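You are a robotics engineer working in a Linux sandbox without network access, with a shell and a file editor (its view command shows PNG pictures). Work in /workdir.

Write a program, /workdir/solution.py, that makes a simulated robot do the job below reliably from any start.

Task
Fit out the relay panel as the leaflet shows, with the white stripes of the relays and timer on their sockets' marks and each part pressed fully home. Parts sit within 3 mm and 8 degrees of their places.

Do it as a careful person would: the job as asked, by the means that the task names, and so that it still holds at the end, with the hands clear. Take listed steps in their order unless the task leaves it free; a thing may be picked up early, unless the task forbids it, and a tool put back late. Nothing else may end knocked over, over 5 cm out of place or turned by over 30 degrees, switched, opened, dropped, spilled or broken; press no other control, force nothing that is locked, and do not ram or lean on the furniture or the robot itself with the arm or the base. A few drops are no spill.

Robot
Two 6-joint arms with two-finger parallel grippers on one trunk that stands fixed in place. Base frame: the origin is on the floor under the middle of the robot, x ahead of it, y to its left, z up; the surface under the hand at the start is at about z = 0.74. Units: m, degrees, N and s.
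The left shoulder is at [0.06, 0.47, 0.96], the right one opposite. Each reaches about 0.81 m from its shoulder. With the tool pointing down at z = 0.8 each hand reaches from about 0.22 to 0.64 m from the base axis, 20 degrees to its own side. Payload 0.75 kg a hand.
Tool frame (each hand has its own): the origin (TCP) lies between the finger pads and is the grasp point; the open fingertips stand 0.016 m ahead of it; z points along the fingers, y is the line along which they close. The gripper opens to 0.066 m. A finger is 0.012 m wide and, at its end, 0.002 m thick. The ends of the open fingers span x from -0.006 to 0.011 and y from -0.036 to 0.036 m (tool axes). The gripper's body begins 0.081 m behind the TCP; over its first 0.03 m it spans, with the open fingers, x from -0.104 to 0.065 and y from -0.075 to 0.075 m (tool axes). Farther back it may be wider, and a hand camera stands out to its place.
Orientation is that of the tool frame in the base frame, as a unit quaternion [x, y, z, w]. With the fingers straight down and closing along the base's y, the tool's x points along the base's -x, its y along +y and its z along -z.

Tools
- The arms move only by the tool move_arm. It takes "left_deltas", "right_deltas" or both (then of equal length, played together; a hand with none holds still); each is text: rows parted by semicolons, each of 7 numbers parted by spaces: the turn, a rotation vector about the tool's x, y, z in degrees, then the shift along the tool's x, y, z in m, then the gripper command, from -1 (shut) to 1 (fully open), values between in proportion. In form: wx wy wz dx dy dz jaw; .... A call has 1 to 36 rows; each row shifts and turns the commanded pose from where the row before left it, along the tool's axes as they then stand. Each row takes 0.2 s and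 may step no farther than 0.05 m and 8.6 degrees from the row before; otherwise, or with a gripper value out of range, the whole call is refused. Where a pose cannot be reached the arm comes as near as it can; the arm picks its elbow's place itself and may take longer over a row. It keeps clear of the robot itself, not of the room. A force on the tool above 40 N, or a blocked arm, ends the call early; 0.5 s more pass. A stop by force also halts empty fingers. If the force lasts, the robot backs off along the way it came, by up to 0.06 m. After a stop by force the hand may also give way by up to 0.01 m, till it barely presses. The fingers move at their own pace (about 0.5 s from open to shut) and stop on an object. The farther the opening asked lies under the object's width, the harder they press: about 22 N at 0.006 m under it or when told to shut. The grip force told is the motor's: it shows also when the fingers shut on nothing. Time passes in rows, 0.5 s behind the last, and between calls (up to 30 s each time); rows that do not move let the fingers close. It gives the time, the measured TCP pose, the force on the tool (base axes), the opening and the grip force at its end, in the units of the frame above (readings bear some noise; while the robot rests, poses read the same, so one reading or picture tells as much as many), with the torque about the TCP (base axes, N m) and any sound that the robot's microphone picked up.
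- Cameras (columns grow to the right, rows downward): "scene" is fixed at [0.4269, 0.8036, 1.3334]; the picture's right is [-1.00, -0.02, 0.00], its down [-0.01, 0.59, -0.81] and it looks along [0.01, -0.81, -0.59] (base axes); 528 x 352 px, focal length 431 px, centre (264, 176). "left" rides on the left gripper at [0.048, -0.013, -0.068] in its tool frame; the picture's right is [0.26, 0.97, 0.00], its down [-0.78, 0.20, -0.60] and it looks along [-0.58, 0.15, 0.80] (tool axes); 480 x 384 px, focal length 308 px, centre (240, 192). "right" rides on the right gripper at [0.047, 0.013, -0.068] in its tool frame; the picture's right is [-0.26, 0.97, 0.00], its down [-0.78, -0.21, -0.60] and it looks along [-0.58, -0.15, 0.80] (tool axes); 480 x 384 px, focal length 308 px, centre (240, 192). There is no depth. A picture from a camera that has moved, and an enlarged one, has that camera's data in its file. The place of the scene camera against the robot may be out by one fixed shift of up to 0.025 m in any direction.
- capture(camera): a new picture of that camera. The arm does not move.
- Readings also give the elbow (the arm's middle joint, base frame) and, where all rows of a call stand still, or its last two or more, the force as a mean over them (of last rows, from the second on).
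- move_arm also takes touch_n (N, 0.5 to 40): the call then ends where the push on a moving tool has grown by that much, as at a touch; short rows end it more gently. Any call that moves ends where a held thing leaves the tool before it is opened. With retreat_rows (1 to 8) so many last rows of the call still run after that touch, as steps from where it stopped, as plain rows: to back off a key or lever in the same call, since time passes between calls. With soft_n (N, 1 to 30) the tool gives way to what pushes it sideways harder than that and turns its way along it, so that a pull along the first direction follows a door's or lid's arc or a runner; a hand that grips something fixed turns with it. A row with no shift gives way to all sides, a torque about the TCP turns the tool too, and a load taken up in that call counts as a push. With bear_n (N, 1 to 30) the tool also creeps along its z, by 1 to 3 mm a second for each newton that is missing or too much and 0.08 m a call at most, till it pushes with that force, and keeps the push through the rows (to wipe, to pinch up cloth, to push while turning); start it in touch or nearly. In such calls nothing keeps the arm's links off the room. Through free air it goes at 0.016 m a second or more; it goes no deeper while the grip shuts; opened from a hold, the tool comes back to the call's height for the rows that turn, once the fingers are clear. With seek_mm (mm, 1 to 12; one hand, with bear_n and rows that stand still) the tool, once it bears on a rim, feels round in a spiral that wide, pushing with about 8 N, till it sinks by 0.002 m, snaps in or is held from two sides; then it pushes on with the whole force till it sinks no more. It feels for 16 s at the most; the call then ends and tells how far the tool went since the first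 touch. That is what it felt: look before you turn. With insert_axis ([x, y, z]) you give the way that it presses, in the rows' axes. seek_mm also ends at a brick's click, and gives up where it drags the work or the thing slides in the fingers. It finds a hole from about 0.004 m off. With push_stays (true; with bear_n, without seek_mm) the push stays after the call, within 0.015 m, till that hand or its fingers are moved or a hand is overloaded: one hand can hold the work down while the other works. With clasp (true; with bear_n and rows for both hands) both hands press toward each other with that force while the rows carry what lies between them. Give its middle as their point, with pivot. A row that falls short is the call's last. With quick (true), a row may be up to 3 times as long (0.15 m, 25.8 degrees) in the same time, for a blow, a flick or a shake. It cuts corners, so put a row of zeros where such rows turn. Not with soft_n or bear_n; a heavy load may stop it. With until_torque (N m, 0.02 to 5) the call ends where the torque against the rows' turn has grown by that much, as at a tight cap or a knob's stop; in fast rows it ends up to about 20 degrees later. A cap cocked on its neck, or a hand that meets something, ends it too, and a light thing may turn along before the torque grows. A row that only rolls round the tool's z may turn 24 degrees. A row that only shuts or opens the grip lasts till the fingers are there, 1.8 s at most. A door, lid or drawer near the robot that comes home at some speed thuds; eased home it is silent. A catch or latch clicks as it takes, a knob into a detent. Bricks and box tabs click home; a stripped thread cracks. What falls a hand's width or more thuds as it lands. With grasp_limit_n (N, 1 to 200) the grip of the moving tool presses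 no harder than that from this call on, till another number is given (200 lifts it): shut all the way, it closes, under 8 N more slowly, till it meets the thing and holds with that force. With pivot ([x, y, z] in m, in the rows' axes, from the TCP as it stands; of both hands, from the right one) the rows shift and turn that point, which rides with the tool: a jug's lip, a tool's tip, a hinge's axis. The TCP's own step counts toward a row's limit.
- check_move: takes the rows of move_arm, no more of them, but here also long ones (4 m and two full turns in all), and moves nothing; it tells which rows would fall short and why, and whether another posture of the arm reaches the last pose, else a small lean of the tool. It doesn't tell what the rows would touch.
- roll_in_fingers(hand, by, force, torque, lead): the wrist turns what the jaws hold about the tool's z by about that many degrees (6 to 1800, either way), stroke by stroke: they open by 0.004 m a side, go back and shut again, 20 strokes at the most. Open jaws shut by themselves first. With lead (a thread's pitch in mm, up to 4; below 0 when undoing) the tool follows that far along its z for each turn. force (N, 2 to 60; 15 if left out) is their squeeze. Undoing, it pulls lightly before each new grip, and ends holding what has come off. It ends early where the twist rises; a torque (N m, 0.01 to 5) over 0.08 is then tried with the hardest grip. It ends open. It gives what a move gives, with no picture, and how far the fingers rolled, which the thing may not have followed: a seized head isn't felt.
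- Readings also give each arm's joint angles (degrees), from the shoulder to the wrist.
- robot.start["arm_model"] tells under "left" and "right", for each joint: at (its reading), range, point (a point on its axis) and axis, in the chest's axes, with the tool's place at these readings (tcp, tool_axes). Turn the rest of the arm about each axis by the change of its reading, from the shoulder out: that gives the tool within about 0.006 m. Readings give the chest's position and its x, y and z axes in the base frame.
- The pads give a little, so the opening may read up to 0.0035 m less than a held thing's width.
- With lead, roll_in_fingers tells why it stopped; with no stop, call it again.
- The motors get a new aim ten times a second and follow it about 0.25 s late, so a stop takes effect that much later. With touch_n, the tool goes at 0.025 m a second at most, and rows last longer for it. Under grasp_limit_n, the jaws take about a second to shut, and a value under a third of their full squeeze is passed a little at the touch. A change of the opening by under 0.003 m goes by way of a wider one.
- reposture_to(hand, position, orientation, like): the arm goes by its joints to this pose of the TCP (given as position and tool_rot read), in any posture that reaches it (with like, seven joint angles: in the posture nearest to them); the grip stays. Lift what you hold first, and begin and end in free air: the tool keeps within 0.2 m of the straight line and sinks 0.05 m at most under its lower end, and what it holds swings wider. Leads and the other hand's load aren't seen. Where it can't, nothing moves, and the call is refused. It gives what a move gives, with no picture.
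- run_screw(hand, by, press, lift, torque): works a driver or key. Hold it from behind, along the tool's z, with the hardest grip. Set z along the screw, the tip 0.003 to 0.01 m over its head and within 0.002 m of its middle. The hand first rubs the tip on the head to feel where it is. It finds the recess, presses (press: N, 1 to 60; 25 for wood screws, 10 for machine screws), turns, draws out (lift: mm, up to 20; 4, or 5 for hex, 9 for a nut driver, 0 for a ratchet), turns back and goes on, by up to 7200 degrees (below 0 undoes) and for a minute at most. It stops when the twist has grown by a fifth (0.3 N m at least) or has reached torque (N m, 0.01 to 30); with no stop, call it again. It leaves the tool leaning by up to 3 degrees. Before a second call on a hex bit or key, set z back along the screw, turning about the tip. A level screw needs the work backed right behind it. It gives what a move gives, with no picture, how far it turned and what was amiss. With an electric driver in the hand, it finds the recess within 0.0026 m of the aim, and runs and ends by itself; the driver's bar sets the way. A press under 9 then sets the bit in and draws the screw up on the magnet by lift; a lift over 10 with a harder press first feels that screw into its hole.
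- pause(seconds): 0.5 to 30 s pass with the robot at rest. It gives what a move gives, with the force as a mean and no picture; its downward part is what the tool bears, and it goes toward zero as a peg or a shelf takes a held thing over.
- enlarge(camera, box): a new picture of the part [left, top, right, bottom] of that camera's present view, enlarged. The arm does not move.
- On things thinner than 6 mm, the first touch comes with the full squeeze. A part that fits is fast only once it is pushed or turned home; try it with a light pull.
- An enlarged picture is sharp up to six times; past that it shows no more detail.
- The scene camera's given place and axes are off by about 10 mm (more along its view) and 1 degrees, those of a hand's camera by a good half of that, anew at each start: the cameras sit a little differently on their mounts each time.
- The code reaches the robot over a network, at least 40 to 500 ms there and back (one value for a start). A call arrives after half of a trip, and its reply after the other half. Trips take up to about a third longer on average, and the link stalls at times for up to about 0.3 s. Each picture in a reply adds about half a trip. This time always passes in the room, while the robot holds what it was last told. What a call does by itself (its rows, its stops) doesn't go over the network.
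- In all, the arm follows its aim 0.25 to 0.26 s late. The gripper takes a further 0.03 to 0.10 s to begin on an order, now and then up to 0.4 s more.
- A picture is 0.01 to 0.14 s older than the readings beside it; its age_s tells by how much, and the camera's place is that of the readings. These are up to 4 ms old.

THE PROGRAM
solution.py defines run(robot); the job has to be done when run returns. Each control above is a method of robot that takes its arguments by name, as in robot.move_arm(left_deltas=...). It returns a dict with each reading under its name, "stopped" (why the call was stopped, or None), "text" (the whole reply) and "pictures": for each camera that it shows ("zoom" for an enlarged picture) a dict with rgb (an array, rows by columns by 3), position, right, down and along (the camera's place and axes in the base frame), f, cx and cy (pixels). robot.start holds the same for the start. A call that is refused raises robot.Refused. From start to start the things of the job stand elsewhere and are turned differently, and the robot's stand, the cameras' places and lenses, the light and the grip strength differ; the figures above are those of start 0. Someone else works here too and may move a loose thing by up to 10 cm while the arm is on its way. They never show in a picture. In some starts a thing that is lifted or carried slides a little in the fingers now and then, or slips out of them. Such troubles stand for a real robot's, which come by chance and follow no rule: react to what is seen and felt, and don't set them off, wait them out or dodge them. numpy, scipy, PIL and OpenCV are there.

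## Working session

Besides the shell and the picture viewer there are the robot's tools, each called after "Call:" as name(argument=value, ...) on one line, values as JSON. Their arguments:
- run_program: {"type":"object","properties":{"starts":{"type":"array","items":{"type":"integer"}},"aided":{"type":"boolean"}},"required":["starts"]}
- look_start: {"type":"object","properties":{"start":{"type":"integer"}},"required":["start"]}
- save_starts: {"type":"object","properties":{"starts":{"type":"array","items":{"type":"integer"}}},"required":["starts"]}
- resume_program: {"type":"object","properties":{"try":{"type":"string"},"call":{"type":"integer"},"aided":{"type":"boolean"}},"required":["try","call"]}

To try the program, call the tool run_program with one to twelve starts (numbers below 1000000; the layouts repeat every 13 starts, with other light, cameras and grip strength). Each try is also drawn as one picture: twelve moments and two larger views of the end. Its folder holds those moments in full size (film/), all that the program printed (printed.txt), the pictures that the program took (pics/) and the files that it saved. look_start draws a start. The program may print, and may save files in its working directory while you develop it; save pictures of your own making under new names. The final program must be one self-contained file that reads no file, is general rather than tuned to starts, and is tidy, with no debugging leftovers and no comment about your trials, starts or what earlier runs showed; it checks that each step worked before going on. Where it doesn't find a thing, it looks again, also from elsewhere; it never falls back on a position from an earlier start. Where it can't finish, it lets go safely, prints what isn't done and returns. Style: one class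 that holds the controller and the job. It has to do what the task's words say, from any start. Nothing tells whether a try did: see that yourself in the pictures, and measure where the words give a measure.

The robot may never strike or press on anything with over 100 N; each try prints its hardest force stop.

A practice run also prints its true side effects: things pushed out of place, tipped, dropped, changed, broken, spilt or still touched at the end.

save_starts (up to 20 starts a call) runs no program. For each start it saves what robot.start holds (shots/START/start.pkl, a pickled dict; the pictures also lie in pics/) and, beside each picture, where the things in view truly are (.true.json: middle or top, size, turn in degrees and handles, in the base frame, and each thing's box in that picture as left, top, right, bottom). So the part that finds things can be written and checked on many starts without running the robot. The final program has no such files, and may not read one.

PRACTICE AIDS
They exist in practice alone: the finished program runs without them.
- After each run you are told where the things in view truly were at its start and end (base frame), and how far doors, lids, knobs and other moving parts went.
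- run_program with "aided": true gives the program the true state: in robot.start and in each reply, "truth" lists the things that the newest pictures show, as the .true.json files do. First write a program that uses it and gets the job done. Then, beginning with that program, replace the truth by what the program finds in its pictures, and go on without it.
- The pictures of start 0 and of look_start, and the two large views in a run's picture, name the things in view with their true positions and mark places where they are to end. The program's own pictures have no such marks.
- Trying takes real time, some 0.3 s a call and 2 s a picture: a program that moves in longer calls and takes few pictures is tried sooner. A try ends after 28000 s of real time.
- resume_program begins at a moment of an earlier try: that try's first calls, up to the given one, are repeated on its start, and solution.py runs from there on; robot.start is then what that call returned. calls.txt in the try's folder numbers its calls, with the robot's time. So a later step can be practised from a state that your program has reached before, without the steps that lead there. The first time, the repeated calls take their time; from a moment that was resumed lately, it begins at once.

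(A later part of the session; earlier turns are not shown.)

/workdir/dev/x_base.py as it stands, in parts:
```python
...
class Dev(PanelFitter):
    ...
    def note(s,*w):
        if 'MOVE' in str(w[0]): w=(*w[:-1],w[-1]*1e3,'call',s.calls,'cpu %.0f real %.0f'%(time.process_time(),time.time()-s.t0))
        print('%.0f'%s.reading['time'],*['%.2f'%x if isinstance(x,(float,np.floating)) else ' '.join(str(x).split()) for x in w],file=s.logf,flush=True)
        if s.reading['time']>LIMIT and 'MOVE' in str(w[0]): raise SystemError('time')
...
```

```bash
cd /workdir && cat src/g_control.py
```

```text
# ---------------------------------------------------------------- the controller and the job

class PanelFitter:
    """Drives the two arms and fits out the panel. A step that goes wrong raises RuntimeError and is tried anew."""

    def __init__(self, robot):
        self.robot = robot
        self.reading = robot.start
        self.aim = {hand: self.read_pose(hand) for hand in SIDE}
        self.aim_known = {hand: False for hand in SIDE}
        self.bias = {hand: np.zeros(6) for hand in SIDE}
        self.jaws = {hand: FULL_OPENING for hand in SIDE}
        self.mounts = {hand: inverse(self.aim[hand]) @ camera_of(robot.start["pictures"][hand]) for hand in SIDE}
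        self.balance = {hand: np.ones(3, np.float32) for hand in SIDE}
        self.errors = np.zeros(27)
        self.sightings = {hand: [] for hand in SIDE}
        self.station = make_model(STATION, 3)
        self.fixed = bare_map()
        self.clutter = np.full(MAP_SIZE, TABLE + 0.2, np.float32)
        self.parts = []
        self.held = None
        self.at_work = None

    # ------------------------------------------------------------ what is known

    @property
    def panel(self):
        return panel_pose(self.errors)

    def read_pose(self, hand):
        return pose(Rotation.from_quat(self.reading[hand + "_tool_rot"]).as_matrix(),
                    self.reading[hand + "_position"])

    def opening(self, hand):
        return self.reading[hand + "_opening"]

    def snapped(self):
        return "snap" in str(self.reading.get("heard"))

    def true_pose(self, hand, told):
        return forward(hand, joints(hand, told) + arm_errors(self.errors, hand)[0])

    def tool(self, hand):
        """Where the tool truly is."""
        return self.true_pose(hand, self.read_pose(hand))

    def heights(self, but=None):
        """Map of all that stands on the bench."""
        return heights_with(np.maximum(self.fixed, self.clutter), others(self.parts, but, self.held))

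    # ------------------------------------------------------------ moving

    def order_for(self, hand, tool):
        """The command that brings the tool to a true pose."""
        angles = joints(hand, tool)
        return forward(hand, angles - arm_errors(self.errors, hand)[0] - droop(angles))

    def play(self, hand, orders, **options):
        """Sends commanded poses as rows, with more rows between those far apart; tells whether all of them ran."""
        poses = [self.aim[hand]]
        for order in orders:
            step = offset(poses[-1], order)
            count = int(max(norm(step[:3]) / 0.045, norm(step[3:]) / np.radians(8))) + 1
            poses += list(between(poses[-1], order, np.arange(1, count + 1) / count))
        for first in range(0, len(poses) - 1, 36):
            chunk = np.array(poses[first:first + 37])
            steps = offset(chunk[:-1], chunk[1:])
            jaw = np.full(len(steps), 2 * self.jaws[hand] / FULL_OPENING - 1)
            rows = np.c_[np.degrees(steps[:, 3:]), steps[:, :3], jaw]
            text = "; ".join(" ".join(f"{value:.6f}" for value in row) for row in rows)
            self.reading = self.robot.move_arm(**{hand + "_deltas": text}, **options)
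            self.aim[hand] = chunk[-1]
            if self.reading["stopped"] or "short" in self.reading["text"] or options:
                self.aim[hand], self.aim_known[hand] = self.read_pose(hand), False
                return False
        return True

    def renew_aim(self, hand):
        """After a stop the commanded pose is known but roughly; this sets it anew, in free air."""
        if self.aim_known[hand]:
            return
        order = self.order_for(hand, self.tool(hand))
        with contextlib.suppress(self.robot.Refused):
            self.reading = self.robot.reposture_to(
                hand=hand, position=order[:3, 3].tolist(), like=self.reading[hand + "_joint angles"],
                orientation=Rotation.from_matrix(order[:3, :3]).as_quat().tolist())
            self.aim[hand], self.aim_known[hand] = order, True

    def set_jaws(self, hand, opening):
        if opening != self.jaws[hand]:
            self.jaws[hand] = opening
            self.play(hand, [self.aim[hand]] * 3)

    def steer(self, hand, path):
        """Moves through true poses, with the correction that the last arrivals called for."""
        bias = self.bias[hand]
        if not self.play(hand, self.order_for(hand, pose(at=bias[:3]) @ np.asarray(path) @ pose(spin(bias[3:])))):
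            raise RuntimeError(self.reading["stopped"] or "the arm fell short")

    def way_to(self, hand, goal):
        """The path to a true pose: up as far as needed, across by the joints, and down."""
        start, shares = self.tool(hand), np.linspace(0, 1, 50)
        points = hand_points(max(self.jaws[hand], self.opening(hand)))
        if self.held and hand == self.at_work:
            points = np.vstack([points, apply(self.held["in_hand"], self.held["kind"]["rough"]["points"])])
        first, last = joints(hand, np.array([start, goal]))
        across = forward(hand, first + (last - first) * shares[:, None])
        heights = self.heights().clip(TABLE + (0.055 if lacking(self.parts) else 0))
        across = shift(z=max(0.035 - headroom(padded(heights, 0.016), across, points).min(), 0)) @ across
        return np.concatenate([between(start, across[0], shares), across, between(across[-1], goal, shares)])

    def travel(self, hand, goal, make_room=True):
        """Takes the tool to a true pose. If the other arm is in the way, the one that is not at work draws back."""
        self.renew_aim(hand)
        other, path = OTHER[hand], self.way_to(hand, goal)
        apart = arms_apart(hand, path[55:], self.tool(other)).min()
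        if make_room and apart < (0.17 if other == self.at_work else 0.24):
            self.park(hand if other == self.at_work else other)
            path = self.way_to(hand, goal)
        self.bias[hand] = np.zeros(6)
        self.steer(hand, [*paced(path, 0.04), goal])

    def park(self, hand):
        if np.abs(joints(hand, self.aim[hand]) - PARKED)[:3].max() > 10:
            self.travel(hand, forward(hand, PARKED), False)

    def rise(self, hand):
        """Lifts the hand, at first in the plane of its fingers; tells whether it could."""
        way = finger_plane(self.tool(hand))
        steps = np.outer([4, 10, 20, 25, 25], way) + np.outer([12, 16, 20, 30, 50], UP)
        return self.play(hand, pose(at=steps * MM) @ self.aim[hand])

    def miss(self, hand, goal, point=PAD, way=UP):
        """How far a point of the tool is from its goal: sideways, as a vector, and along the way."""
        miss = apply(self.tool(hand), point[None])[0] - apply(goal, point[None])[0]
        return miss - way * (miss @ way), miss @ way

    def settle(self, hand, goal, within, tries, point=PAD, way=UP):
        """Corrects the command, step by step, till a point of the tool rests at its goal or below it."""
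        for attempt in range(tries):
            aside, height = self.miss(hand, goal, point, way)
            askew = offset(goal, self.tool(hand))[3:]
            square = norm(askew) < np.radians(1.5) or attempt > 1
            self.note("settle", aside * 1e3, height * 1e3, askew * 57.3)
            if square and norm(aside) < within and height < 0.0012:
                return
            self.bias[hand][:3] -= 0.7 * aside + way * (0.8 * height if height > 0.001 else 0)
            self.bias[hand][3:] -= 0 if square else 0.7 * askew
            self.steer(hand, [goal] * 2)

    # ------------------------------------------------------------ looking

    def look(self, hand, at=None, field=0.15):
        """Takes a picture, if a point is given then of a field that wide round it, and leaves out the fingers."""
        if at is None:
            picture = self.robot.capture(camera=hand)["pictures"][hand]
        else:
            whole = make_view(self.robot.start["pictures"][hand], self.tool(hand) @ self.mounts[hand])
            size = np.array(whole["free"].shape[::-1])
            part = (size * np.clip(field * whole["f"] / norm(whole["camera"][:3, 3] - at) / size[0], 0.17, 1)).round()
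            corner = np.clip(pixels(whole, at[None])[0] - part / 2, 0, size - part).round()
            box = [int(value) for value in (*corner, *(corner + part))]
            picture = self.robot.enlarge(camera=hand, box=box)["pictures"]["zoom"]
        view = {**make_view(picture, self.mounts[hand]), "hand": hand, "told": self.read_pose(hand)}
        view = self.placed(without(view, [(finger_solids(self.opening(hand)), np.eye(4))], 1.2))
        other = OTHER[hand]
        return without(view, [(hand_solids(self.opening(other)), self.tool(other))] if other == self.at_work else [], 2)

    def placed(self, view):
        """The view with its camera's pose and colour balance as they are known by now."""
        hand = view["hand"]
        camera = self.true_pose(hand, view["told"]) @ nudge(arm_errors(self.errors, hand)[1]) @ self.mounts[hand]
        return {**view, "camera": camera, "balance": self.balance[hand]}

    def aligned(self, view):
        """The view with its camera put right by what it shows of the panel and the holders."""
        clear = without(view, bodies(self.parts), 1.5)
        if lookup(clear["free"], pixels(view, apply(self.panel, self.station["points"]))).sum() < 250:
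            return view
        seen, _, support = refine(self.station, self.panel, [clear], (2.5, 1.5, 0.8, 0.4, 0.25), stiffness(1, 0.3))
        self.note("   aligned", view.get("n"), support, offset(self.panel, seen) * U)
        return {**view, "camera": self.panel @ inverse(seen) @ view["camera"]} if support > 0.5 else view

    def sight_panel(self, view):
        """Finds the panel in a view and improves the calibration by it."""
        hand, rough = view["hand"], rough_panel()
        known = any(self.sightings.values())
        guess = self.panel if known else shift(0.5, 0, TABLE)
        if known and lookup(view["free"], pixels(view, apply(guess, rough["spots"]))).mean() < 0.25:
            return
        if len(self.sightings[hand]) < 6:
            yaws, reach = (np.arange(-9, 10, 3), 0.06) if known else (np.arange(-180, 180, 4), 0.3)
            scores, poses = search(rough, guess @ turn("z", yaws), [view], guess[:3, 3], reach, 0.005)
            near = combined(poses[scores.argmax()], shift(z=np.array([-0.012, 0, 0.012])),
                            *(turn(axis, [-3, 0, 3]) for axis in "xyz"))
            scores, poses = search(rough, near, [view], near[0, :3, 3], 0.02, 0.003)
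            guess = poses[scores.argmax()]
        found, information, support = refine(self.station, guess, [view], (2.5, 2, 1.5, 0.7, 0.3), stiffness(20, 4))
        self.note("sight", hand, support, offset(self.panel, found) * U)
        if support > 0.58:
            camera = inverse(found) @ view["camera"]
            change = carried(inverse(camera))
            spread = change @ np.linalg.inv(information / 20 + stiffness(50, 10)) @ change.T
            scale = np.linalg.cholesky(np.linalg.inv(spread + np.linalg.inv(stiffness(0.4, 0.1)))).T
            self.sightings[hand].append((joints(hand, view["told"]), camera, scale))
            self.errors = calibrate(self.errors, self.mounts, self.sightings)

    def find_panel(self):
        """Measures the cameras' mounts, finds the panel and calibrates each arm on it; gives the views."""
        views = []
        for hand in SIDE:
            self.park(hand)
        for hand, side in SIDE.items():
            told, best = self.mounts[hand], 0
            for reach, bearing in ((0.42, 55), (0.42, 33), (0.3, 45), (0.42, 70), (0.5, 45), (0.36, 20), (0.34, 62)):
                self.travel(hand, shift(*SHOULDER[hand][:2], 1.03) @ turn("z", -side * bearing) @ shift(reach)
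                            @ turn("y", 180))
                if best < 0.7:
                    picture = self.robot.capture(camera=hand)["pictures"][hand]
                    mount, support = find_mount(make_view(picture, told), self.opening(hand))
                    self.note("mount", support, offset(told, mount) * U)
                    if support > best:
                        self.mounts[hand], best = mount, support
                views.append(self.look(hand))
                self.sight_panel(views[-1])
                if len(self.sightings[hand]) >= 2:
                    break
            if not self.sightings[hand]:
                raise RuntimeError("the relay panel is nowhere to be seen")
            for tool in survey_poses(hand, self.panel):
                self.travel(hand, tool)
                views.append(self.look(hand))
                self.sight_panel(views[-1])
            self.balance[hand] = balance_of([self.placed(view) for view in views if view["hand"] == hand], self.panel)
            self.park(hand)
        raise_map(self.fixed, STATION, self.panel)
        return [self.placed(view) for view in views]

    def survey(self, aside):
        """Views of the whole work place; `aside` shifts the places looked from."""
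        views = []
        for hand in SIDE:
            self.park(OTHER[hand])
            self.jaws[hand] = FULL_OPENING
            for tool in survey_poses(hand, self.panel @ shift(aside, SIDE[hand] * abs(aside))):
                self.travel(hand, tool)
                views.append(self.aligned(self.look(hand)))
        return views

    def view_of(self, points, views, field, elevation, distances, but=None):
        """One more view of the points, from another side than these views, by the hand that gets the better one."""
        site, heights = points.mean(0), heights_with(self.fixed, others(self.parts, but))
        shun = [view["camera"][:3, 3] for view in views]
        options = {hand: lookout(hand, self.tool(hand), points, heights, self.clutter, shun, elevation, distances)
                   for hand in SIDE}
        hand = min(SIDE, key=lambda hand: options[hand][0])
        if options[hand][0] == np.inf:
            return []
        if norm(self.tool(OTHER[hand])[:3, 3] - site) < 0.8 * field:
            self.park(OTHER[hand])
        self.travel(hand, options[hand][1])
        self.set_jaws(hand, FULL_OPENING)
        return [self.aligned(self.look(hand, site, field))]

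    def inspect(self, guess, kinds):
        """Looks closely at the supposed place of a part; gives the part of one of these kinds that is there."""
        site, points, views = middle_of(guess), apply(guess["pose"], guess["kind"]["rough"]["points"]), []
        for elevation in (60, 42):
            views += self.view_of(points[::len(points) // 20], views, 0.15, elevation, NEAR, guess)
        if not views:
            return None
        known = others(self.parts, guess)
        fits = [fit_part(guess, views, self.fixed)]
        fits[0]["grade"] += 0.04
        for leaning in (False, True):
            best = max(fits, key=lambda fit: fit["grade"])
            doubtful = best["grade"] < 0.8 or best["outline"] < 0.77
< truncated lines 280-339 >
..., move):
        """Makes sure that the part is still in its place, grips and lifts it."""
        hand, part = move["hand"], move["part"]
        above = shift(z=0.03) @ move["tool"] @ shift(z=-0.04)
        room = headroom(padded(self.heights(), 0.012), above, hand_points(FULL_OPENING))
        self.travel(hand, shift(z=max(0.028 - room, 0)) @ above)
        self.set_jaws(hand, FULL_OPENING)
        view = self.look(hand, middle_of(part))
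        frame, outline = spotted(part, view)
        self.seen("hover", {**part, "pose": frame, "outline": outline}, [view], part)
        if outline < 0.58 or norm(offset(part["pose"], frame)[:3]) > 0.007:
            raise RuntimeError("the part isn't where it was")
        goal = frame @ inverse(part["pose"]) @ move["tool"]
        way = finger_plane(goal)
        self.jaws[hand] = self.widest(move["tool"], move["opening"], part)
        within = 0.0012 if self.jaws[hand] == move["opening"] else 0.002
        top = (apply(frame, part["kind"]["fine"]["corners"]) @ way).max()
        gate = pose(at=way * (top + 0.007 - (apply(goal, hand_points(self.jaws[hand])[:20]) @ way).min())) @ goal
        self.steer(hand, shift(z=np.array([34, 34, 26, 16, 7, 0, 0]) * MM) @ gate)
        self.settle(hand, gate, within, 5, way=way)
        self.steer(hand, between(gate, pose(at=0.004 * way) @ goal, [0.25, 0.5, 0.75, 1, 1]))
        aside, height = self.miss(hand, goal, way=way)
        self.bias[hand][:3] -= 0.7 * aside + way * np.clip(height - 0.004, -0.004, 0)
        self.steer(hand, [goal] * 2)
        self.settle(hand, goal, within, 2, way=way)
        self.set_jaws(hand, 0)
        lag = offset(goal, self.tool(hand))[:3]
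        self.note("shut", self.opening(hand) * 1e3, move["width"] * 1e3, lag * 1e3, self.reading[hand + "_grasp_force"])
        if not -0.006 < self.opening(hand) - move["width"] < 0.005 or lag[2] < -0.007:
            raise RuntimeError("the jaws didn't shut on the part as they should")
        part["in_hand"] = pose(at=lag * [-1, 0, -1]) @ inverse(move["grasp"])
        self.held = part
        self.rise(hand)
        self.check_hold(hand)

    def check_hold(self, hand):
        """Keeps track of the held part, and lets it drop out of the books if it has left the fingers."""
        self.held["pose"] = self.tool(hand) @ self.held["in_hand"]
        if self.opening(hand) < 0.006 or "left the tool" in str(self.reading["stopped"]):
            self.held = None
            raise RuntimeError("the part slipped out of the fingers")

    def watch(self, hand, frame):
        """Takes the other hand to where it sees, from the side, the held part's foot when that is at this pose."""
        points = apply(frame, self.held["kind"]["rough"]["points"])
        foot = points[np.argsort(points[:, 2])[:len(points) // 2]]
        other, tool = OTHER[hand], frame @ inverse(self.held["in_hand"])
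        cost, goal = lookout(other, self.tool(other), foot[::len(foot) // 20], self.heights(), self.clutter,
                             apply(tool, CAMERA[None]), 33, NEAR + (0.6,), (tool, self.opening(hand)))
        if cost < np.inf:
            self.travel(other, goal)
            self.set_jaws(other, FULL_OPENING)
        return cost < np.inf

    def measure(self, hand, watched):
        """Finds how the part lies in the fingers, with this hand's camera and, if it watches, the other's."""
        self.check_hold(hand)
        part, tool = self.held, self.tool(hand)
        kind, views = part["kind"], [self.aligned(self.look(hand))]
        if watched:
            views.append(self.aligned(self.look(OTHER[hand], middle_of(part) - 0.02 * UP, 0.17)))
        axes = carried(pose(at=-PAD) @ part["in_hand"])
        prior, fits = axes.T @ stiffness((3, 1, 3), (2, 8, 3)) @ axes, []
        for slides, pitches in (([0], [0, -12, 12]), ([0, -0.006, 0.006], [0, -15, 15, -30, 30, -50, 50])):
            for start in combined(tool @ pose(at=PAD), shift(np.array(slides)), shift(z=np.array(slides)),
                                  turn("y", pitches), pose(at=-PAD) @ part["in_hand"]):
                frame = refine(kind["rough"], start, views, (2.5, 1.5, 0.8), prior)[0]
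                frame, _, support = refine(kind["fine"], frame, views, (0.6, 0.3), prior)
                fits.append((support - 2 * norm(offset(part["pose"], frame)[:3]), frame))
            support, frame = max(fits, key=lambda fit: fit[0])
            if support > 0.6:
                break
        self.seen("measure", {**part, "pose": frame, "outline": support}, views, part)
        if support > 0.45:
            part.update(with_stripe({**part, "pose": frame}, views))
            part["in_hand"] = inverse(tool) @ part["pose"]

    def destination(self, move, failed, aimed_at):
        """Where the held part best goes, as it now lies in the hand: to its seat, or to a rest on the way."""
        part, places, costs = move["part"], move["rests"], move["onward"].clip(0, 60)
        if move["seated"]:
            seats = alike(part["kind"], move["seated"]["pose"])
            places, costs = np.concatenate([places, seats]), np.r_[costs, np.zeros(len(seats))]
        tools, opening = places @ inverse(part["in_hand"]), move["width"] + RELEASE
        costs = costs + np.min([effort(move["hand"], move["margins"], shift(z=lift * MM) @ tools, opening) + lift
                                for lift in (0, 2, 5, 12)], 0)
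        for place, extra in [(place, 3) for place in failed] + [(place, -1.5) for place in aimed_at]:
            costs += extra * (np.abs(places - place).max((1, 2)) < 0.6) * (norm(places[:, :3, 3] - place[:3, 3]) < 0.01)
        self.note("dest", costs.min(), costs.argmin() >= len(move["rests"]))
        if costs.min() == np.inf:
            raise RuntimeError("the part lies badly in the fingers")
        return {"kind": part["kind"], "pose": places[costs.argmin()], "home": costs.argmin() >= len(move["rests"])}

    def deliver(self, move):
        """Brings the held part to its seat or its rest and lets go of it."""
        hand, part, failed, aimed_at = move["hand"], move["part"], [], []
        for _ in range(7):
            target = self.destination(move, failed, aimed_at)
            entry = ENTRY[part["kind"]["shape"]] if lowest(part["kind"], target["pose"]) > TABLE + MM else 0
            self.travel(hand, shift(z=entry + 0.038) @ target["pose"] @ inverse(part["in_hand"]))
            self.check_hold(hand)
            watched = self.watch(hand, shift(z=entry + 0.01) @ target["pose"])
            self.measure(hand, watched)
            aimed_at = [target["pose"]]
            target = self.destination(move, failed, aimed_at)
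            above = shift(z=entry + 0.008) @ target["pose"]
            change = offset(self.tool(hand), above @ inverse(part["in_hand"]))
            if norm(change[:3]) > 0.06 or norm(change[3:]) > np.radians(20):
                continue
            self.steer(hand, shift(z=np.array([30, 24, 14, 6, 0, 0]) * MM) @ above @ inverse(part["in_hand"]))
            self.settle(hand, above @ inverse(part["in_hand"]), 0.002, 3, part["in_hand"][:3, 3])
            if self.insert(hand, target, watched) if entry else self.set_down(hand, target):
                self.let_go(hand)
                return
            failed.append(target["pose"])
            self.rise(hand)
        raise RuntimeError("the part doesn't go in")

    def set_down(self, hand, target):
        """Lowers the held part on to the bench."""
        goal = target["pose"] @ inverse(self.held["in_hand"])
        self.steer(hand, shift(z=np.array([5, 3, 1, 0]) * MM) @ goal)
        self.settle(hand, shift(z=-MM) @ goal, 0.02, 3)
        self.note("set down", self.miss(hand, goal)[1] * 1e3)
        return True

    def insert(self, hand, target, watched):
        """Feels the held part into its hole and, at its seat, pushes it home; tells whether it has entered."""
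        part = self.held
        self.measure(hand, watched)
        above = shift(z=ENTRY[part["kind"]["shape"]] + 0.008) @ target["pose"]
        self.settle(hand, above @ inverse(part["in_hand"]), 0.0012, 4, part["in_hand"][:3, 3])
        self.note("pre", offset(target["pose"], self.tool(hand) @ part["in_hand"]) * U)
        self.play(hand, [self.aim[hand]] * 3, bear_n=18 if target["home"] else 5, seek_mm=4,
                  insert_axis=(-self.tool(hand)[2, :3]).tolist())
        part["snapped"] = self.snapped()
        self.note("seek", part["snapped"], offset(target["pose"], self.tool(hand) @ part["in_hand"]) * U)
        if part["snapped"]:
            return True
        self.measure(hand, watched)
        if entered(part, target) and target["home"]:
            part["snapped"] = self.push(hand, target["pose"] @ inverse(part["in_hand"]), 22)
        return entered(part, target)

    def push(self, hand, goal, most):
        """Pushes straight down toward a pose, with up to `most` newtons, then eases off; tells whether it snapped."""
        self.bias[hand] = np.zeros(6)
        idle, snapped = self.reading[hand + "_wrist_force"][2], False
        for depth in np.arange(3, 48, 4) * MM:
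            aside, height = self.miss(hand, goal)
            self.bias[hand][:3] -= 0.4 * aside
            path = pose(at=self.bias[hand][:3]) @ pushing(hand, shift(z=height) @ goal, depth)
            ran = self.play(hand, [self.order_for(hand, path)] * 2)
            snapped = self.snapped()
            self.note("  push", depth * 1e3, aside[:2] * 1e3, height * 1e3, self.reading[hand + "_wrist_force"], snapped)
            if snapped or not ran or height < -0.005 or self.reading[hand + "_wrist_force"][2] - idle > most:
                break
        self.bias[hand] = np.zeros(6)
        self.play(hand, [self.order_for(hand, self.tool(hand))] * 2)
        return snapped or self.snapped()

    def let_go(self, hand):
        """Opens the jaws and lifts the hand off the part."""
        part, tool = self.held, self.tool(hand)
        part["pose"], self.held = tool @ part["in_hand"], None
        self.set_jaws(hand, self.widest(tool, self.opening(hand) + 0.002 + RELEASE, part))
        self.rise(hand)

    def press(self, part, seated):
        """Presses a part that stands in its seat home, with the shut fingertips."""
        hand, goal = press_plan(seated, margins_of(self.heights(part)))
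        self.at_work = hand
        touch = pose(at=middle_of(part) - middle_of(seated)) @ goal
        self.travel(hand, shift(z=0.04) @ touch)
        self.set_jaws(hand, 0)
        view = self.look(hand)
        error = view["camera"] @ inverse(self.aligned(view)["camera"])
        self.steer(hand, error @ shift(z=np.array([32, 22, 14, 8, 8]) * MM) @ touch)
        self.settle(hand, error @ shift(z=0.008) @ touch, 0.0012, 4, TIP)
        self.steer(hand, error @ shift(z=np.array([4, 1, -1, -1]) * MM) @ touch)
        part["snapped"] = self.push(hand, error @ goal, 26)
        self.rise(hand)

    def recover(self, move):
        """After a mishap: puts back what is still held, frees the fingers and lifts the hand."""
        hand = self.at_work
        if hand is None:
            return
        if self.held:
            with contextlib.suppress(RuntimeError):
                self.check_hold(hand)
                self.rise(hand)
                self.travel(hand, shift(z=0.04) @ move["tool"])
                self.steer(hand, shift(z=np.array([30, 20, 12, 6, 3, 3]) * MM) @ move["tool"])
        if self.held:
            self.let_go(hand)
        else:
            self.set_jaws(hand, min(max(self.jaws[hand], self.opening(hand) + PLAY), FULL_OPENING))
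            self.rise(hand)

    # ------------------------------------------------------------ the job

    def step(self, to_do, attempt):
        """Does one thing toward filling the first of these seats; tells whether that seat is now done."""
        seated, move = to_do[0], None
        loose = [part for part in self.parts if part["kind"] is seated["kind"] and not part.get("home")]
        if not loose:
            self.map_bench(self.survey(0.03 * (attempt % 3 - 1)))
            return False
        part = next((part for part in loose if entered(part, seated) and part.get("presses", 0) < 3), None)
        if part:
            _, height, degrees = off_seat(part, seated)
            self.note("off seat", _ * 1e3, height * 1e3, degrees, part.get("snapped"))
            if height < 0.002 and degrees < 7 and (part.get("snapped") or part.get("presses")):
                part.update(seated)
                raise_map(self.fixed, part["kind"]["solids"], part["pose"])
                return True
        try:
            if part:
                part["presses"] = part.get("presses", 0) + 1
                self.press(part, seated)
            else:
                move = next_move(to_do, self.parts, np.maximum(self.fixed, self.clutter), self.panel)
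                part = move["part"]
                self.note("==== MOVE", part["kind"]["colour"], part["kind"]["shape"], move["cost"], move.get("hand"), middle_of(part))
                if move["cost"] == np.inf:
                    raise RuntimeError("no grasp reaches the part")
                part.update(moves=part.get("moves", 0) + 1, presses=0, snapped=False)
                self.at_work = move["hand"]
                self.take(move)
                self.deliver(move)
                part["failed"] = []
        except RuntimeError as mishap:
            print(f"{part['kind']['colour']} {part['kind']['shape']}: {mishap}")
            self.note("MISHAP", mishap)
            if move and "tool" in move:
                part.setdefault("failed", []).append(move["tool"])
            self.recover(move)
        self.at_work = None
        self.follow(part)
        return False

    def fit_out(self):
        """Does the whole job, and prints what is left undone."""
        undone = [kind for kind, _ in steps_of_job()]
        try:
            self.map_bench(self.find_panel())
            if lacking(self.parts):
                self.map_bench(self.survey(0.03))
            to_do = [{"kind": kind, "pose": self.panel @ seat, "home": True} for kind, seat in steps_of_job()]
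            for index in range(len(to_do)):
                for attempt in range(14):
                    with contextlib.suppress(RuntimeError):
                        if self.step(to_do[index:], attempt):
                            undone[index] = None
                            break
        except (RuntimeError, self.robot.Refused) as trouble:
            print("Stopped:", trouble)
        for hand in SIDE:
            with contextlib.suppress(RuntimeError, self.robot.Refused):
                self.park(hand)
        names = [f"{kind['colour']} {kind['shape']}" for kind in undone if kind]
        print("Not fitted: " + ", ".join(names) if names else "All parts are fitted.")

    def note(self, *words):
        pass

    def seen(self, *things):
        pass


def run(robot):
    PanelFitter(robot).fit_out()
```

```bash
cd /workdir && sed -n 265,345p src/g_control.py
```

```text
        return [self.aligned(self.look(hand, site, field))]

    def inspect(self, guess, kinds):
        """Looks closely at the supposed place of a part; gives the part of one of these kinds that is there."""
        site, points, views = middle_of(guess), apply(guess["pose"], guess["kind"]["rough"]["points"]), []
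        for elevation in (60, 42):
            views += self.view_of(points[::len(points) // 20], views, 0.15, elevation, NEAR, guess)
        if not views:
            return None
        known = others(self.parts, guess)
        fits = [fit_part(guess, views, self.fixed)]
        fits[0]["grade"] += 0.04
        for leaning in (False, True):
            best = max(fits, key=lambda fit: fit["grade"])
            doubtful = best["grade"] < 0.8 or best["outline"] < 0.77
            for kind in kinds:
                if doubtful or (kind["shape"] == guess["kind"]["shape"] and not leaning):
                    fit = examine(kind, site, views, self.fixed, leaning, 0.025)
                    fits += [fit] if fit["grade"] > 0 and not any(overlap(fit, part) for part in known) else []
        best = max(fits, key=lambda fit: fit["grade"])
        self.seen("inspect", best, views, guess, fits)
        if best["grade"] < 0.4 or best["outline"] < 0.66:
            return None
        while "stripe" in best and best["stripe"][0] - best["stripe"][1:].max() < 0.5 and len(views) in (2, 3):
            top = apply(best["pose"], np.array([(x, y, 0.054) for x in (-0.012, 0.012) for y in (-0.012, 0.012)]))
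            more = self.view_of(top, views, 0.15, 30, NEAR)
            if not more:
                break
            views += more
            best = with_stripe(best, [centred(more[0], best["kind"], best["pose"])])
            self.note("  more", best["stripe"])
        return best

    def take_stock(self, views):
        """Looks in the views for the parts that are lacking, and makes sure of each by a close look."""
        sites, refuted = sites_of(*cast_votes(views), self.fixed), []
        for leaning, own, any_colour, least in ((False, 8, 0, 0.55), (True, 3, 0, 0.55), (False, 16, 25, 0.3),
                                                (True, 6, 6, 0.3)):
            patience = len(refuted) + 4
            self.note("pass", leaning, own, [kind["colour"] + kind["shape"] for kind in lacking(self.parts)])
            for guess in guesses(lacking(self.parts), sites, views, self.fixed, self.parts, leaning, own, any_colour):
                kinds = lacking(self.parts)
                if (guess["grade"] > least and len(refuted) < patience and any(kind is guess["kind"] for kind in kinds)
                        and not any(overlap(guess, part) for part in self.parts + refuted)):
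                    part = self.inspect(guess, kinds)
                    (self.parts if part else refuted).append(part or guess)

    def map_bench(self, views):
        """Finds the parts and the other things on the bench in views of the whole of it."""
        for _ in range(2):
            self.clutter = clutter_of(views, [(STATION, self.panel)] + bodies(self.parts),
                                      heights_with(self.fixed, self.parts))
            if _ == 0:
                self.take_stock(views)

    def follow(self, part):
        """Finds out where a part has got to: at its supposed place, or else round about it."""
        found = self.inspect(part, [part["kind"]])
        if found:
            part.update(found)
            return
        self.parts, views = others(self.parts, part), []
        around = np.r_[middle_of(part)[:2], TABLE + 0.035] + 0.06 * turn("z", np.arange(0, 360, 45))[:, :3, 0]
        for elevation in (85, 65, 65, 60, 60):
            views += self.view_of(around, views, 0.5, elevation, FAR)
        self.take_stock(views)

    # ------------------------------------------------------------ handling

    def widest(self, tool, opening, but):
        """The opening, made wider where there is room for that."""
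        openings = np.minimum(opening + np.array([0.014, 0.007, 0]), FULL_OPENING)
        return openings[crowding(margins_of(self.heights(but))[1:], np.array([tool] * 3), openings).argmin()]

    def take(self, move):
        """Makes sure that the part is still in its place, grips and lifts it."""
        hand, part = move["hand"], move["part"]
        above = shift(z=0.03) @ move["tool"] @ shift(z=-0.04)
        room = headroom(padded(self.heights(), 0.012), above, hand_points(FULL_OPENING))
        self.travel(hand, shift(z=max(0.028 - room, 0)) @ above)
        self.set_jaws(hand, FULL_OPENING)
```

```bash
cd /workdir && sed -i "s/'MOVE' in str(w\[0\])/str(w[0]).startswith('====')/g" dev/x_base.py && grep -v -e settle -e aligned -e "^[0-9]* sight" runs/022_start56/log.txt | cut -c1-210 | head -150; cat dev/build.py
```

```text
14 mount 0.86 [ 2.4 -3.1 -0.3 0. -0.2 0. ]
113 mount 0.85 [ 3.9 -1.3 -15. 0.1 -0.5 0.2]
204 pass False 8 ['greenfuse', 'redfuse', 'greycover', 'redplug', 'yellowplug', 'blueplug', 'blackplug', 'bluerelay', 'orangerelay', 'greyrelay']
238 inspect [29, 30] greC g 1.20 o 0.81 from greC 1.14 1.20 2 moved [ 0.2 -1.9 0.8] 1 err [-0.1 -3. -0.1] tilt 0 0 yaw -18.00 -17 
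250 inspect [31, 32] greC g 1.28 o 0.82 from greC 1.13 1.28 2 moved [-0.2 -1.3 1. ] 1 err [ 2.4 -1.3 0.1] tilt 0 0 yaw -145.00 -145 
261 inspect [33, 34] bluP g 1.30 o 0.84 from bluP 1.08 1.30 5 moved [ 0.5 -0.2 1.8] 1 err [ 0. 0.2 -0.2] tilt 0 0 yaw -141.00 39 
271 inspect [35, 36] greC g 1.27 o 0.83 from greC 1.08 1.27 2 moved [-0.9 -0.4 -0.4] 0 err [ 1.1 -1.7 -1.1] tilt 0 0 yaw -36.00 -36 
281 inspect [37, 38] redP g 1.17 o 0.84 from redP 1.07 1.17 4 moved [-0.8 -0.2 0.1] 0 err [-2.5 -0.5 -1.5] tilt 0 0 yaw 128.00 -52 
289 inspect [39, 40] greR g 1.12 o 0.84 from greR 1.02 1.12 4 moved [-0.4 -0.6 0.7] 0 err [-0.9 -1. 0.1] tilt 0 1 yaw -122.00 -122 [ 2.6 -1.4 -1.5 -1.1]
300 inspect [41, 42] blaP g 1.24 o 0.82 from blaP 0.98 1.24 3 moved [ 0.4 0.8 -0.2] 0 err [-1.3 1.1 -3.3] tilt 90 89 yaw -35.00 -35 
315 inspect [43, 44] redF g 1.04 o 0.82 from redF 0.97 1.04 3 moved [ 0.8 -1.5 2.4] 10 err [ 1. -2.9 0.4] tilt 0 20 yaw -169.00 10 
330 inspect [45, 46] bluR g 1.06 o 0.85 from bluR 0.91 1.06 3 moved [-0.5 0.1 0.5] 0 err [-0. 0.4 -0.4] tilt 0 0 yaw -141.00 -141 [ 4. -1.4 -1.1 -1.1]
338 inspect [47, 48] greF g 0.98 o 0.82 from greF 0.89 0.92 9 moved [-0.9 -1.9 -1.2] 3 err [-1. -2.4 -0.4] tilt 151 0 yaw 62.00 61 
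350 inspect [49, 50] yelP g 1.15 o 0.84 from yelP 0.83 1.15 2 moved [-1.9 -0. -0.6] 0 err [-3.3 1.1 -2.2] tilt 0 0 yaw -159.00 20 
362 inspect [51, 52] greF g 1.01 o 0.81 from greF 0.81 1.01 2 moved [ 0.6 -0.6 -1. ] 1 err [ 1.2 -0.1 -0.2] tilt 0 10 yaw 149.00 -31 
380 inspect [53, 54] oraR g 1.06 o 0.84 from oraR 0.76 1.06 3 moved [-0.3 -0.9 0.2] 1 err [-1.4 -0.9 -0. ] tilt 0 1 yaw 23.00 22 [ 3.5 -1.1 -1.1 -1. ]
380 pass True 3 ['bluerelay']
380 pass False 16 ['bluerelay']
416 inspect [55, 56] bluR g 0.97 o 0.85 from bluR 0.74 0.97 2 moved [ 0.2 -1.1 0.7] 0 err [-1.5 -1.5 1. ] tilt 90 89 yaw -85.00 -138 [ 0.8 -0.3 -0.6 -1.3]
416 pass True 6 []
416 ==== MOVE green fuse 3.71 right [ 571.6 -208. 746.8] call 132 cpu 59 real 376
426 hover [57] greF g 1.01 o 0.81 moved [ 0.9 -0.8 -0.1] 0 err [ 2.1 -0.9 -0.4] tilt 0 10 yaw 149.00 -31 
437 shut 12.70 13.70 [-0.6 0.7 1.1] 29.90
439 dest 3.61 False
448 measure [58, 59] greF g 1.01 o 0.60 moved [-0.8 -0.3 1.1] 3 err [-1.1 -2.1 -1.9] tilt 6 0 yaw -180.00 -176 
448 dest 4.12 False
455 set down -1.00
479 inspect [60, 61] greF g 0.97 o 0.83 from greF 1.01 0.97 2 moved [-4. -1. 1.8] 7 err [-0.7 -3.8 1. ] tilt 38 7 yaw 177.00 176 
479 ==== MOVE green fuse 0.00 left [307.7 79.2 748. ] call 157 cpu 61 real 426
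490 hover [62] greF g 0.97 o 0.73 moved [ 0.3 0.3 -0.1] 0 err [-0.4 -3.6 0.8] tilt 38 7 yaw 177.00 176 
500 shut 13.00 13.70 [ 0.4 -0.3 0.8] 29.80
502 dest 0.00 True
511 measure [63, 64] greF g 0.97 o 0.84 moved [0.2 0.7 0.9] 1 err [ 0.3 0.3 -1. ] tilt 37 0 yaw -90.00 -89 
511 dest -1.20 True
516 measure [65, 66] greF g 0.97 o 0.82 moved [-0.1 0.3 0. ] 1 err [ 0.1 0. -0.5] tilt 37 1 yaw -90.00 -89 
516 pre [ 0.3 -0.9 20.7 -1.3 0. -0. ]
516 heard snap
522 stop stopped in row 3 (left hand): it sank and bears again, or is held from two sides; the commanded pose is now th []
522 seek True [ 0.4 -0.1 0.1 -1.4 0.1 -0.3]
540 inspect [67, 68] greF g 1.14 o 0.83 from greF 0.97 1.14 2 moved [0.5 0.1 0. ] 2 err [-0.3 -0.2 -1. ] tilt 37 3 yaw -90.00 -89 
540 off seat 0.91 0.17 0.17 True
540 ==== MOVE green fuse 4.42 right [ 556.4 -103.4 746.6] call 184 cpu 63 real 482
548 hover [69] greF g 0.98 o 0.80 moved [1.4 1. 0.2] 0 err [ 0.3 -1.4 -0.3] tilt 151 0 yaw 62.00 61 
561 shut 13.00 13.70 [ 0.3 -1. -0.2] 30.10
563 dest 3.86 False
581 measure [70, 71] greF g 0.98 o 0.58 moved [-0.6 0.3 0.4] 3 err [-0.8 -2.2 -1.5] tilt 122 1 yaw -180.00 -176 
581 dest 2.57 False
589 set down -1.17
615 inspect [72, 73] greF g 0.94 o 0.80 from greF 0.98 0.94 2 moved [ 0.1 -1.2 1.9] 3 err [-0.7 -3.5 0.9] tilt 124 1 yaw 177.00 176 
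615 ==== MOVE green fuse 0.02 left [312.8 79.5 747.9] call 214 cpu 65 real 547
626 hover [74] greF g 0.94 o 0.73 moved [-0.1 1. 1. ] 0 err [-0.7 -2.5 1.9] tilt 124 1 yaw 177.00 176 
635 shut 13.00 13.70 [-0.2 0.2 0.7] 29.90
637 dest 0.01 True
646 measure [75, 76] greF g 0.94 o 0.83 moved [ 0.4 0.7 -0.6] 1 err [ 0.1 -0.2 -0.9] tilt 128 0 yaw 91.00 -89 
646 dest -1.49 True
651 measure [77, 78] greF g 0.94 o 0.83 moved [-0.4 0.3 -0.1] 1 err [ 0.3 -0.5 -0.8] tilt 128 1 yaw 90.00 -90 
657 pre [ 0.4 0.7 16.6 -0.2 0.3 -0.1]
657 heard snap
661 stop stopped in row 3 (left hand): it sank and bears again, or is held from two sides; the commanded pose is now th []
661 seek True [ 0.5 -0.1 -0.2 0.4 0.4 -0. ]
679 inspect [79, 80] greF g 1.15 o 0.82 from greF 0.94 1.15 2 moved [0.3 0.1 0.4] 4 err [-0.3 -0.1 -0.9] tilt 126 4 yaw 90.00 -89 
679 off seat 0.82 0.26 0.09 True
679 ==== MOVE red fuse 0.73 left [ 311.4 -117.8 747.4] call 244 cpu 67 real 612
685 hover [81] redF g 1.04 o 0.78 moved [-0.1 -1.5 2.6] 0 err [ 1. -4.4 3. ] tilt 0 20 yaw -169.00 10 
697 shut 13.00 13.70 [-3.1 -0.8 -0.5] 29.60
699 dest 0.47 True
707 measure [82, 83] redF g 1.04 o 0.81 moved [-0.4 0.8 0.9] 1 err [ 0.2 -0.3 -1.3] tilt 13 2 yaw -90.00 -89 
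707 dest -1.03 True
712 measure [84, 85] redF g 1.04 o 0.82 moved [ 0.1 0.7 -0.4] 1 err [-0.2 -0.1 -0.4] tilt 15 1 yaw -90.00 -90 
712 pre [-0.1 1. 19.8 1.1 0.3 -0.2]
712 heard snap
719 stop stopped in row 3 (left hand): it sank and bears again, or is held from two sides; the commanded pose is now th []
719 seek True [ 0.8 -0.3 -0.2 1.2 -0.5 -0.1]
742 inspect [86, 87] redF g 1.24 o 0.83 from redF 1.04 1.24 2 moved [0.1 0.5 0.6] 4 err [-0.2 0.1 -0.8] tilt 15 5 yaw -90.00 -89 
742 off seat 0.90 0.38 0.23 True
742 ==== MOVE grey cover 0.00 left [339.3 6.1 757.9] call 272 cpu 69 real 673
747 hover [88] greC g 1.20 o 0.79 moved [0.1 1.1 0.8] 0 err [ 0. -1.9 0.7] tilt 0 0 yaw -18.00 -17 
756 shut 10.80 12.00 [-0.2 0.3 -0.6] 30.50
758 dest 0.00 True
767 measure [89, 90] greC g 1.20 o 0.77 moved [-0.9 0.4 1.3] 1 err [ 0. -0.1 -0.7] tilt 2 1 yaw -90.00 -89 
767 dest -1.50 True
772 measure [91, 92] greC g 1.20 o 0.76 moved [0.5 0.1 0. ] 0 err [-0.3 -0.9 -0.3] tilt 0 0 yaw -90.00 -90 
772 pre [-0. 0.2 26. -0.1 -0.2 -0.3]
772 heard snap
777 stop stopped in row 3 (left hand): it sank and bears again, or is held from two sides; the commanded pose is now th []
777 seek True [ 0.4 -1. 0.6 -0.1 -0.1 -0.3]
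798 inspect [93, 94] greC g 1.19 o 0.84 from greC 1.20 1.19 1 moved [-0.4 0.8 -0.3] 0 err [-0.3 -0.2 -1. ] tilt 0 0 yaw -90.00 -89 
798 off seat 0.16 0.31 0.04 True
798 ==== MOVE grey cover 3.54 right [ 415.8 -292.3 758.1] call 298 cpu 71 real 726
803 hover [95] greC g 1.28 o 0.83 moved [ 0.4 0.2 -0.1] 0 err [ 2.8 -1.1 0. ] tilt 0 0 yaw -145.00 -145 
814 shut 10.80 12.00 [ 0.3 -0.3 -0.5] 30.70
816 dest 3.53 False
822 measure [96, 97] greC g 1.28 o 0.70 moved [0.7 1.4 2. ] 0 err [ 0.7 -0.8 -0.1] tilt 1 0 yaw 180.00 179 
822 dest 2.03 False
834 set down 0.63
852 inspect [98, 99] greC g 1.07 o 0.77 from greC 1.28 1.07 3 moved [-1.4 -1. -0.6] 1 err [-0.8 -1.5 -0.2] tilt 0 0 yaw 180.00 179 
852 ==== MOVE grey cover 0.02 left [349.6 11.5 757.8] call 326 cpu 73 real 779
863 hover [100] greC g 1.07 o 0.81 moved [ 0.7 -1.2 1.3] 0 err [-0.1 -2.8 1. ] tilt 0 0 yaw 180.00 179 
873 shut 10.80 12.00 [-0.2 0.9 -0.3] 29.90
874 dest 0.01 True
883 measure [101, 102] greC g 1.07 o 0.76 moved [0.4 0.8 0.6] 1 err [ 0.3 0.5 -1.1] tilt 1 1 yaw -90.00 -89 
883 dest -1.49 True
888 measure [103, 104] greC g 1.07 o 0.77 moved [-0. 0.3 -0.1] 0 err [-0.3 0.2 -1.1] tilt 1 0 yaw -90.00 -90 
888 pre [-0.2 0.2 26.2 -0.3 -0.1 -0.5]
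888 heard snap
893 stop stopped in row 3 (left hand): it sank and bears again, or is held from two sides; the commanded pose is now th []
893 seek True [-0.2 -0.2 0.1 0.1 0.1 -0.7]
914 inspect [105, 106] greC g 1.24 o 0.80 from greC 1.07 1.24 1 moved [0.2 0.1 0.3] 0 err [-0.1 -0.2 -0.9] tilt 0 0 yaw -91.00 -90 
914 off seat 0.09 0.42 0.69 True
914 ==== MOVE grey cover 3.01 right [ 309.5 -195.6 756.9] call 353 cpu 74 real 837
import glob,sys
s=''.join(open(f).read() for f in sorted(glob.glob('/workdir/src/*.py')))
open('/workdir/dev/lib.py','w').write(s)
if sys.argv[1:]: s="import os; os.environ['OPENBLAS_NUM_THREADS']='1'\n"+s
for f in sys.argv[1:]: s+='\n\n'+open(f).read()
open('/workdir/solution.py','w').write(s)
```

```bash
cd /workdir && python3 dev/build.py dev/x_base.py
```

```text
(no output)
```

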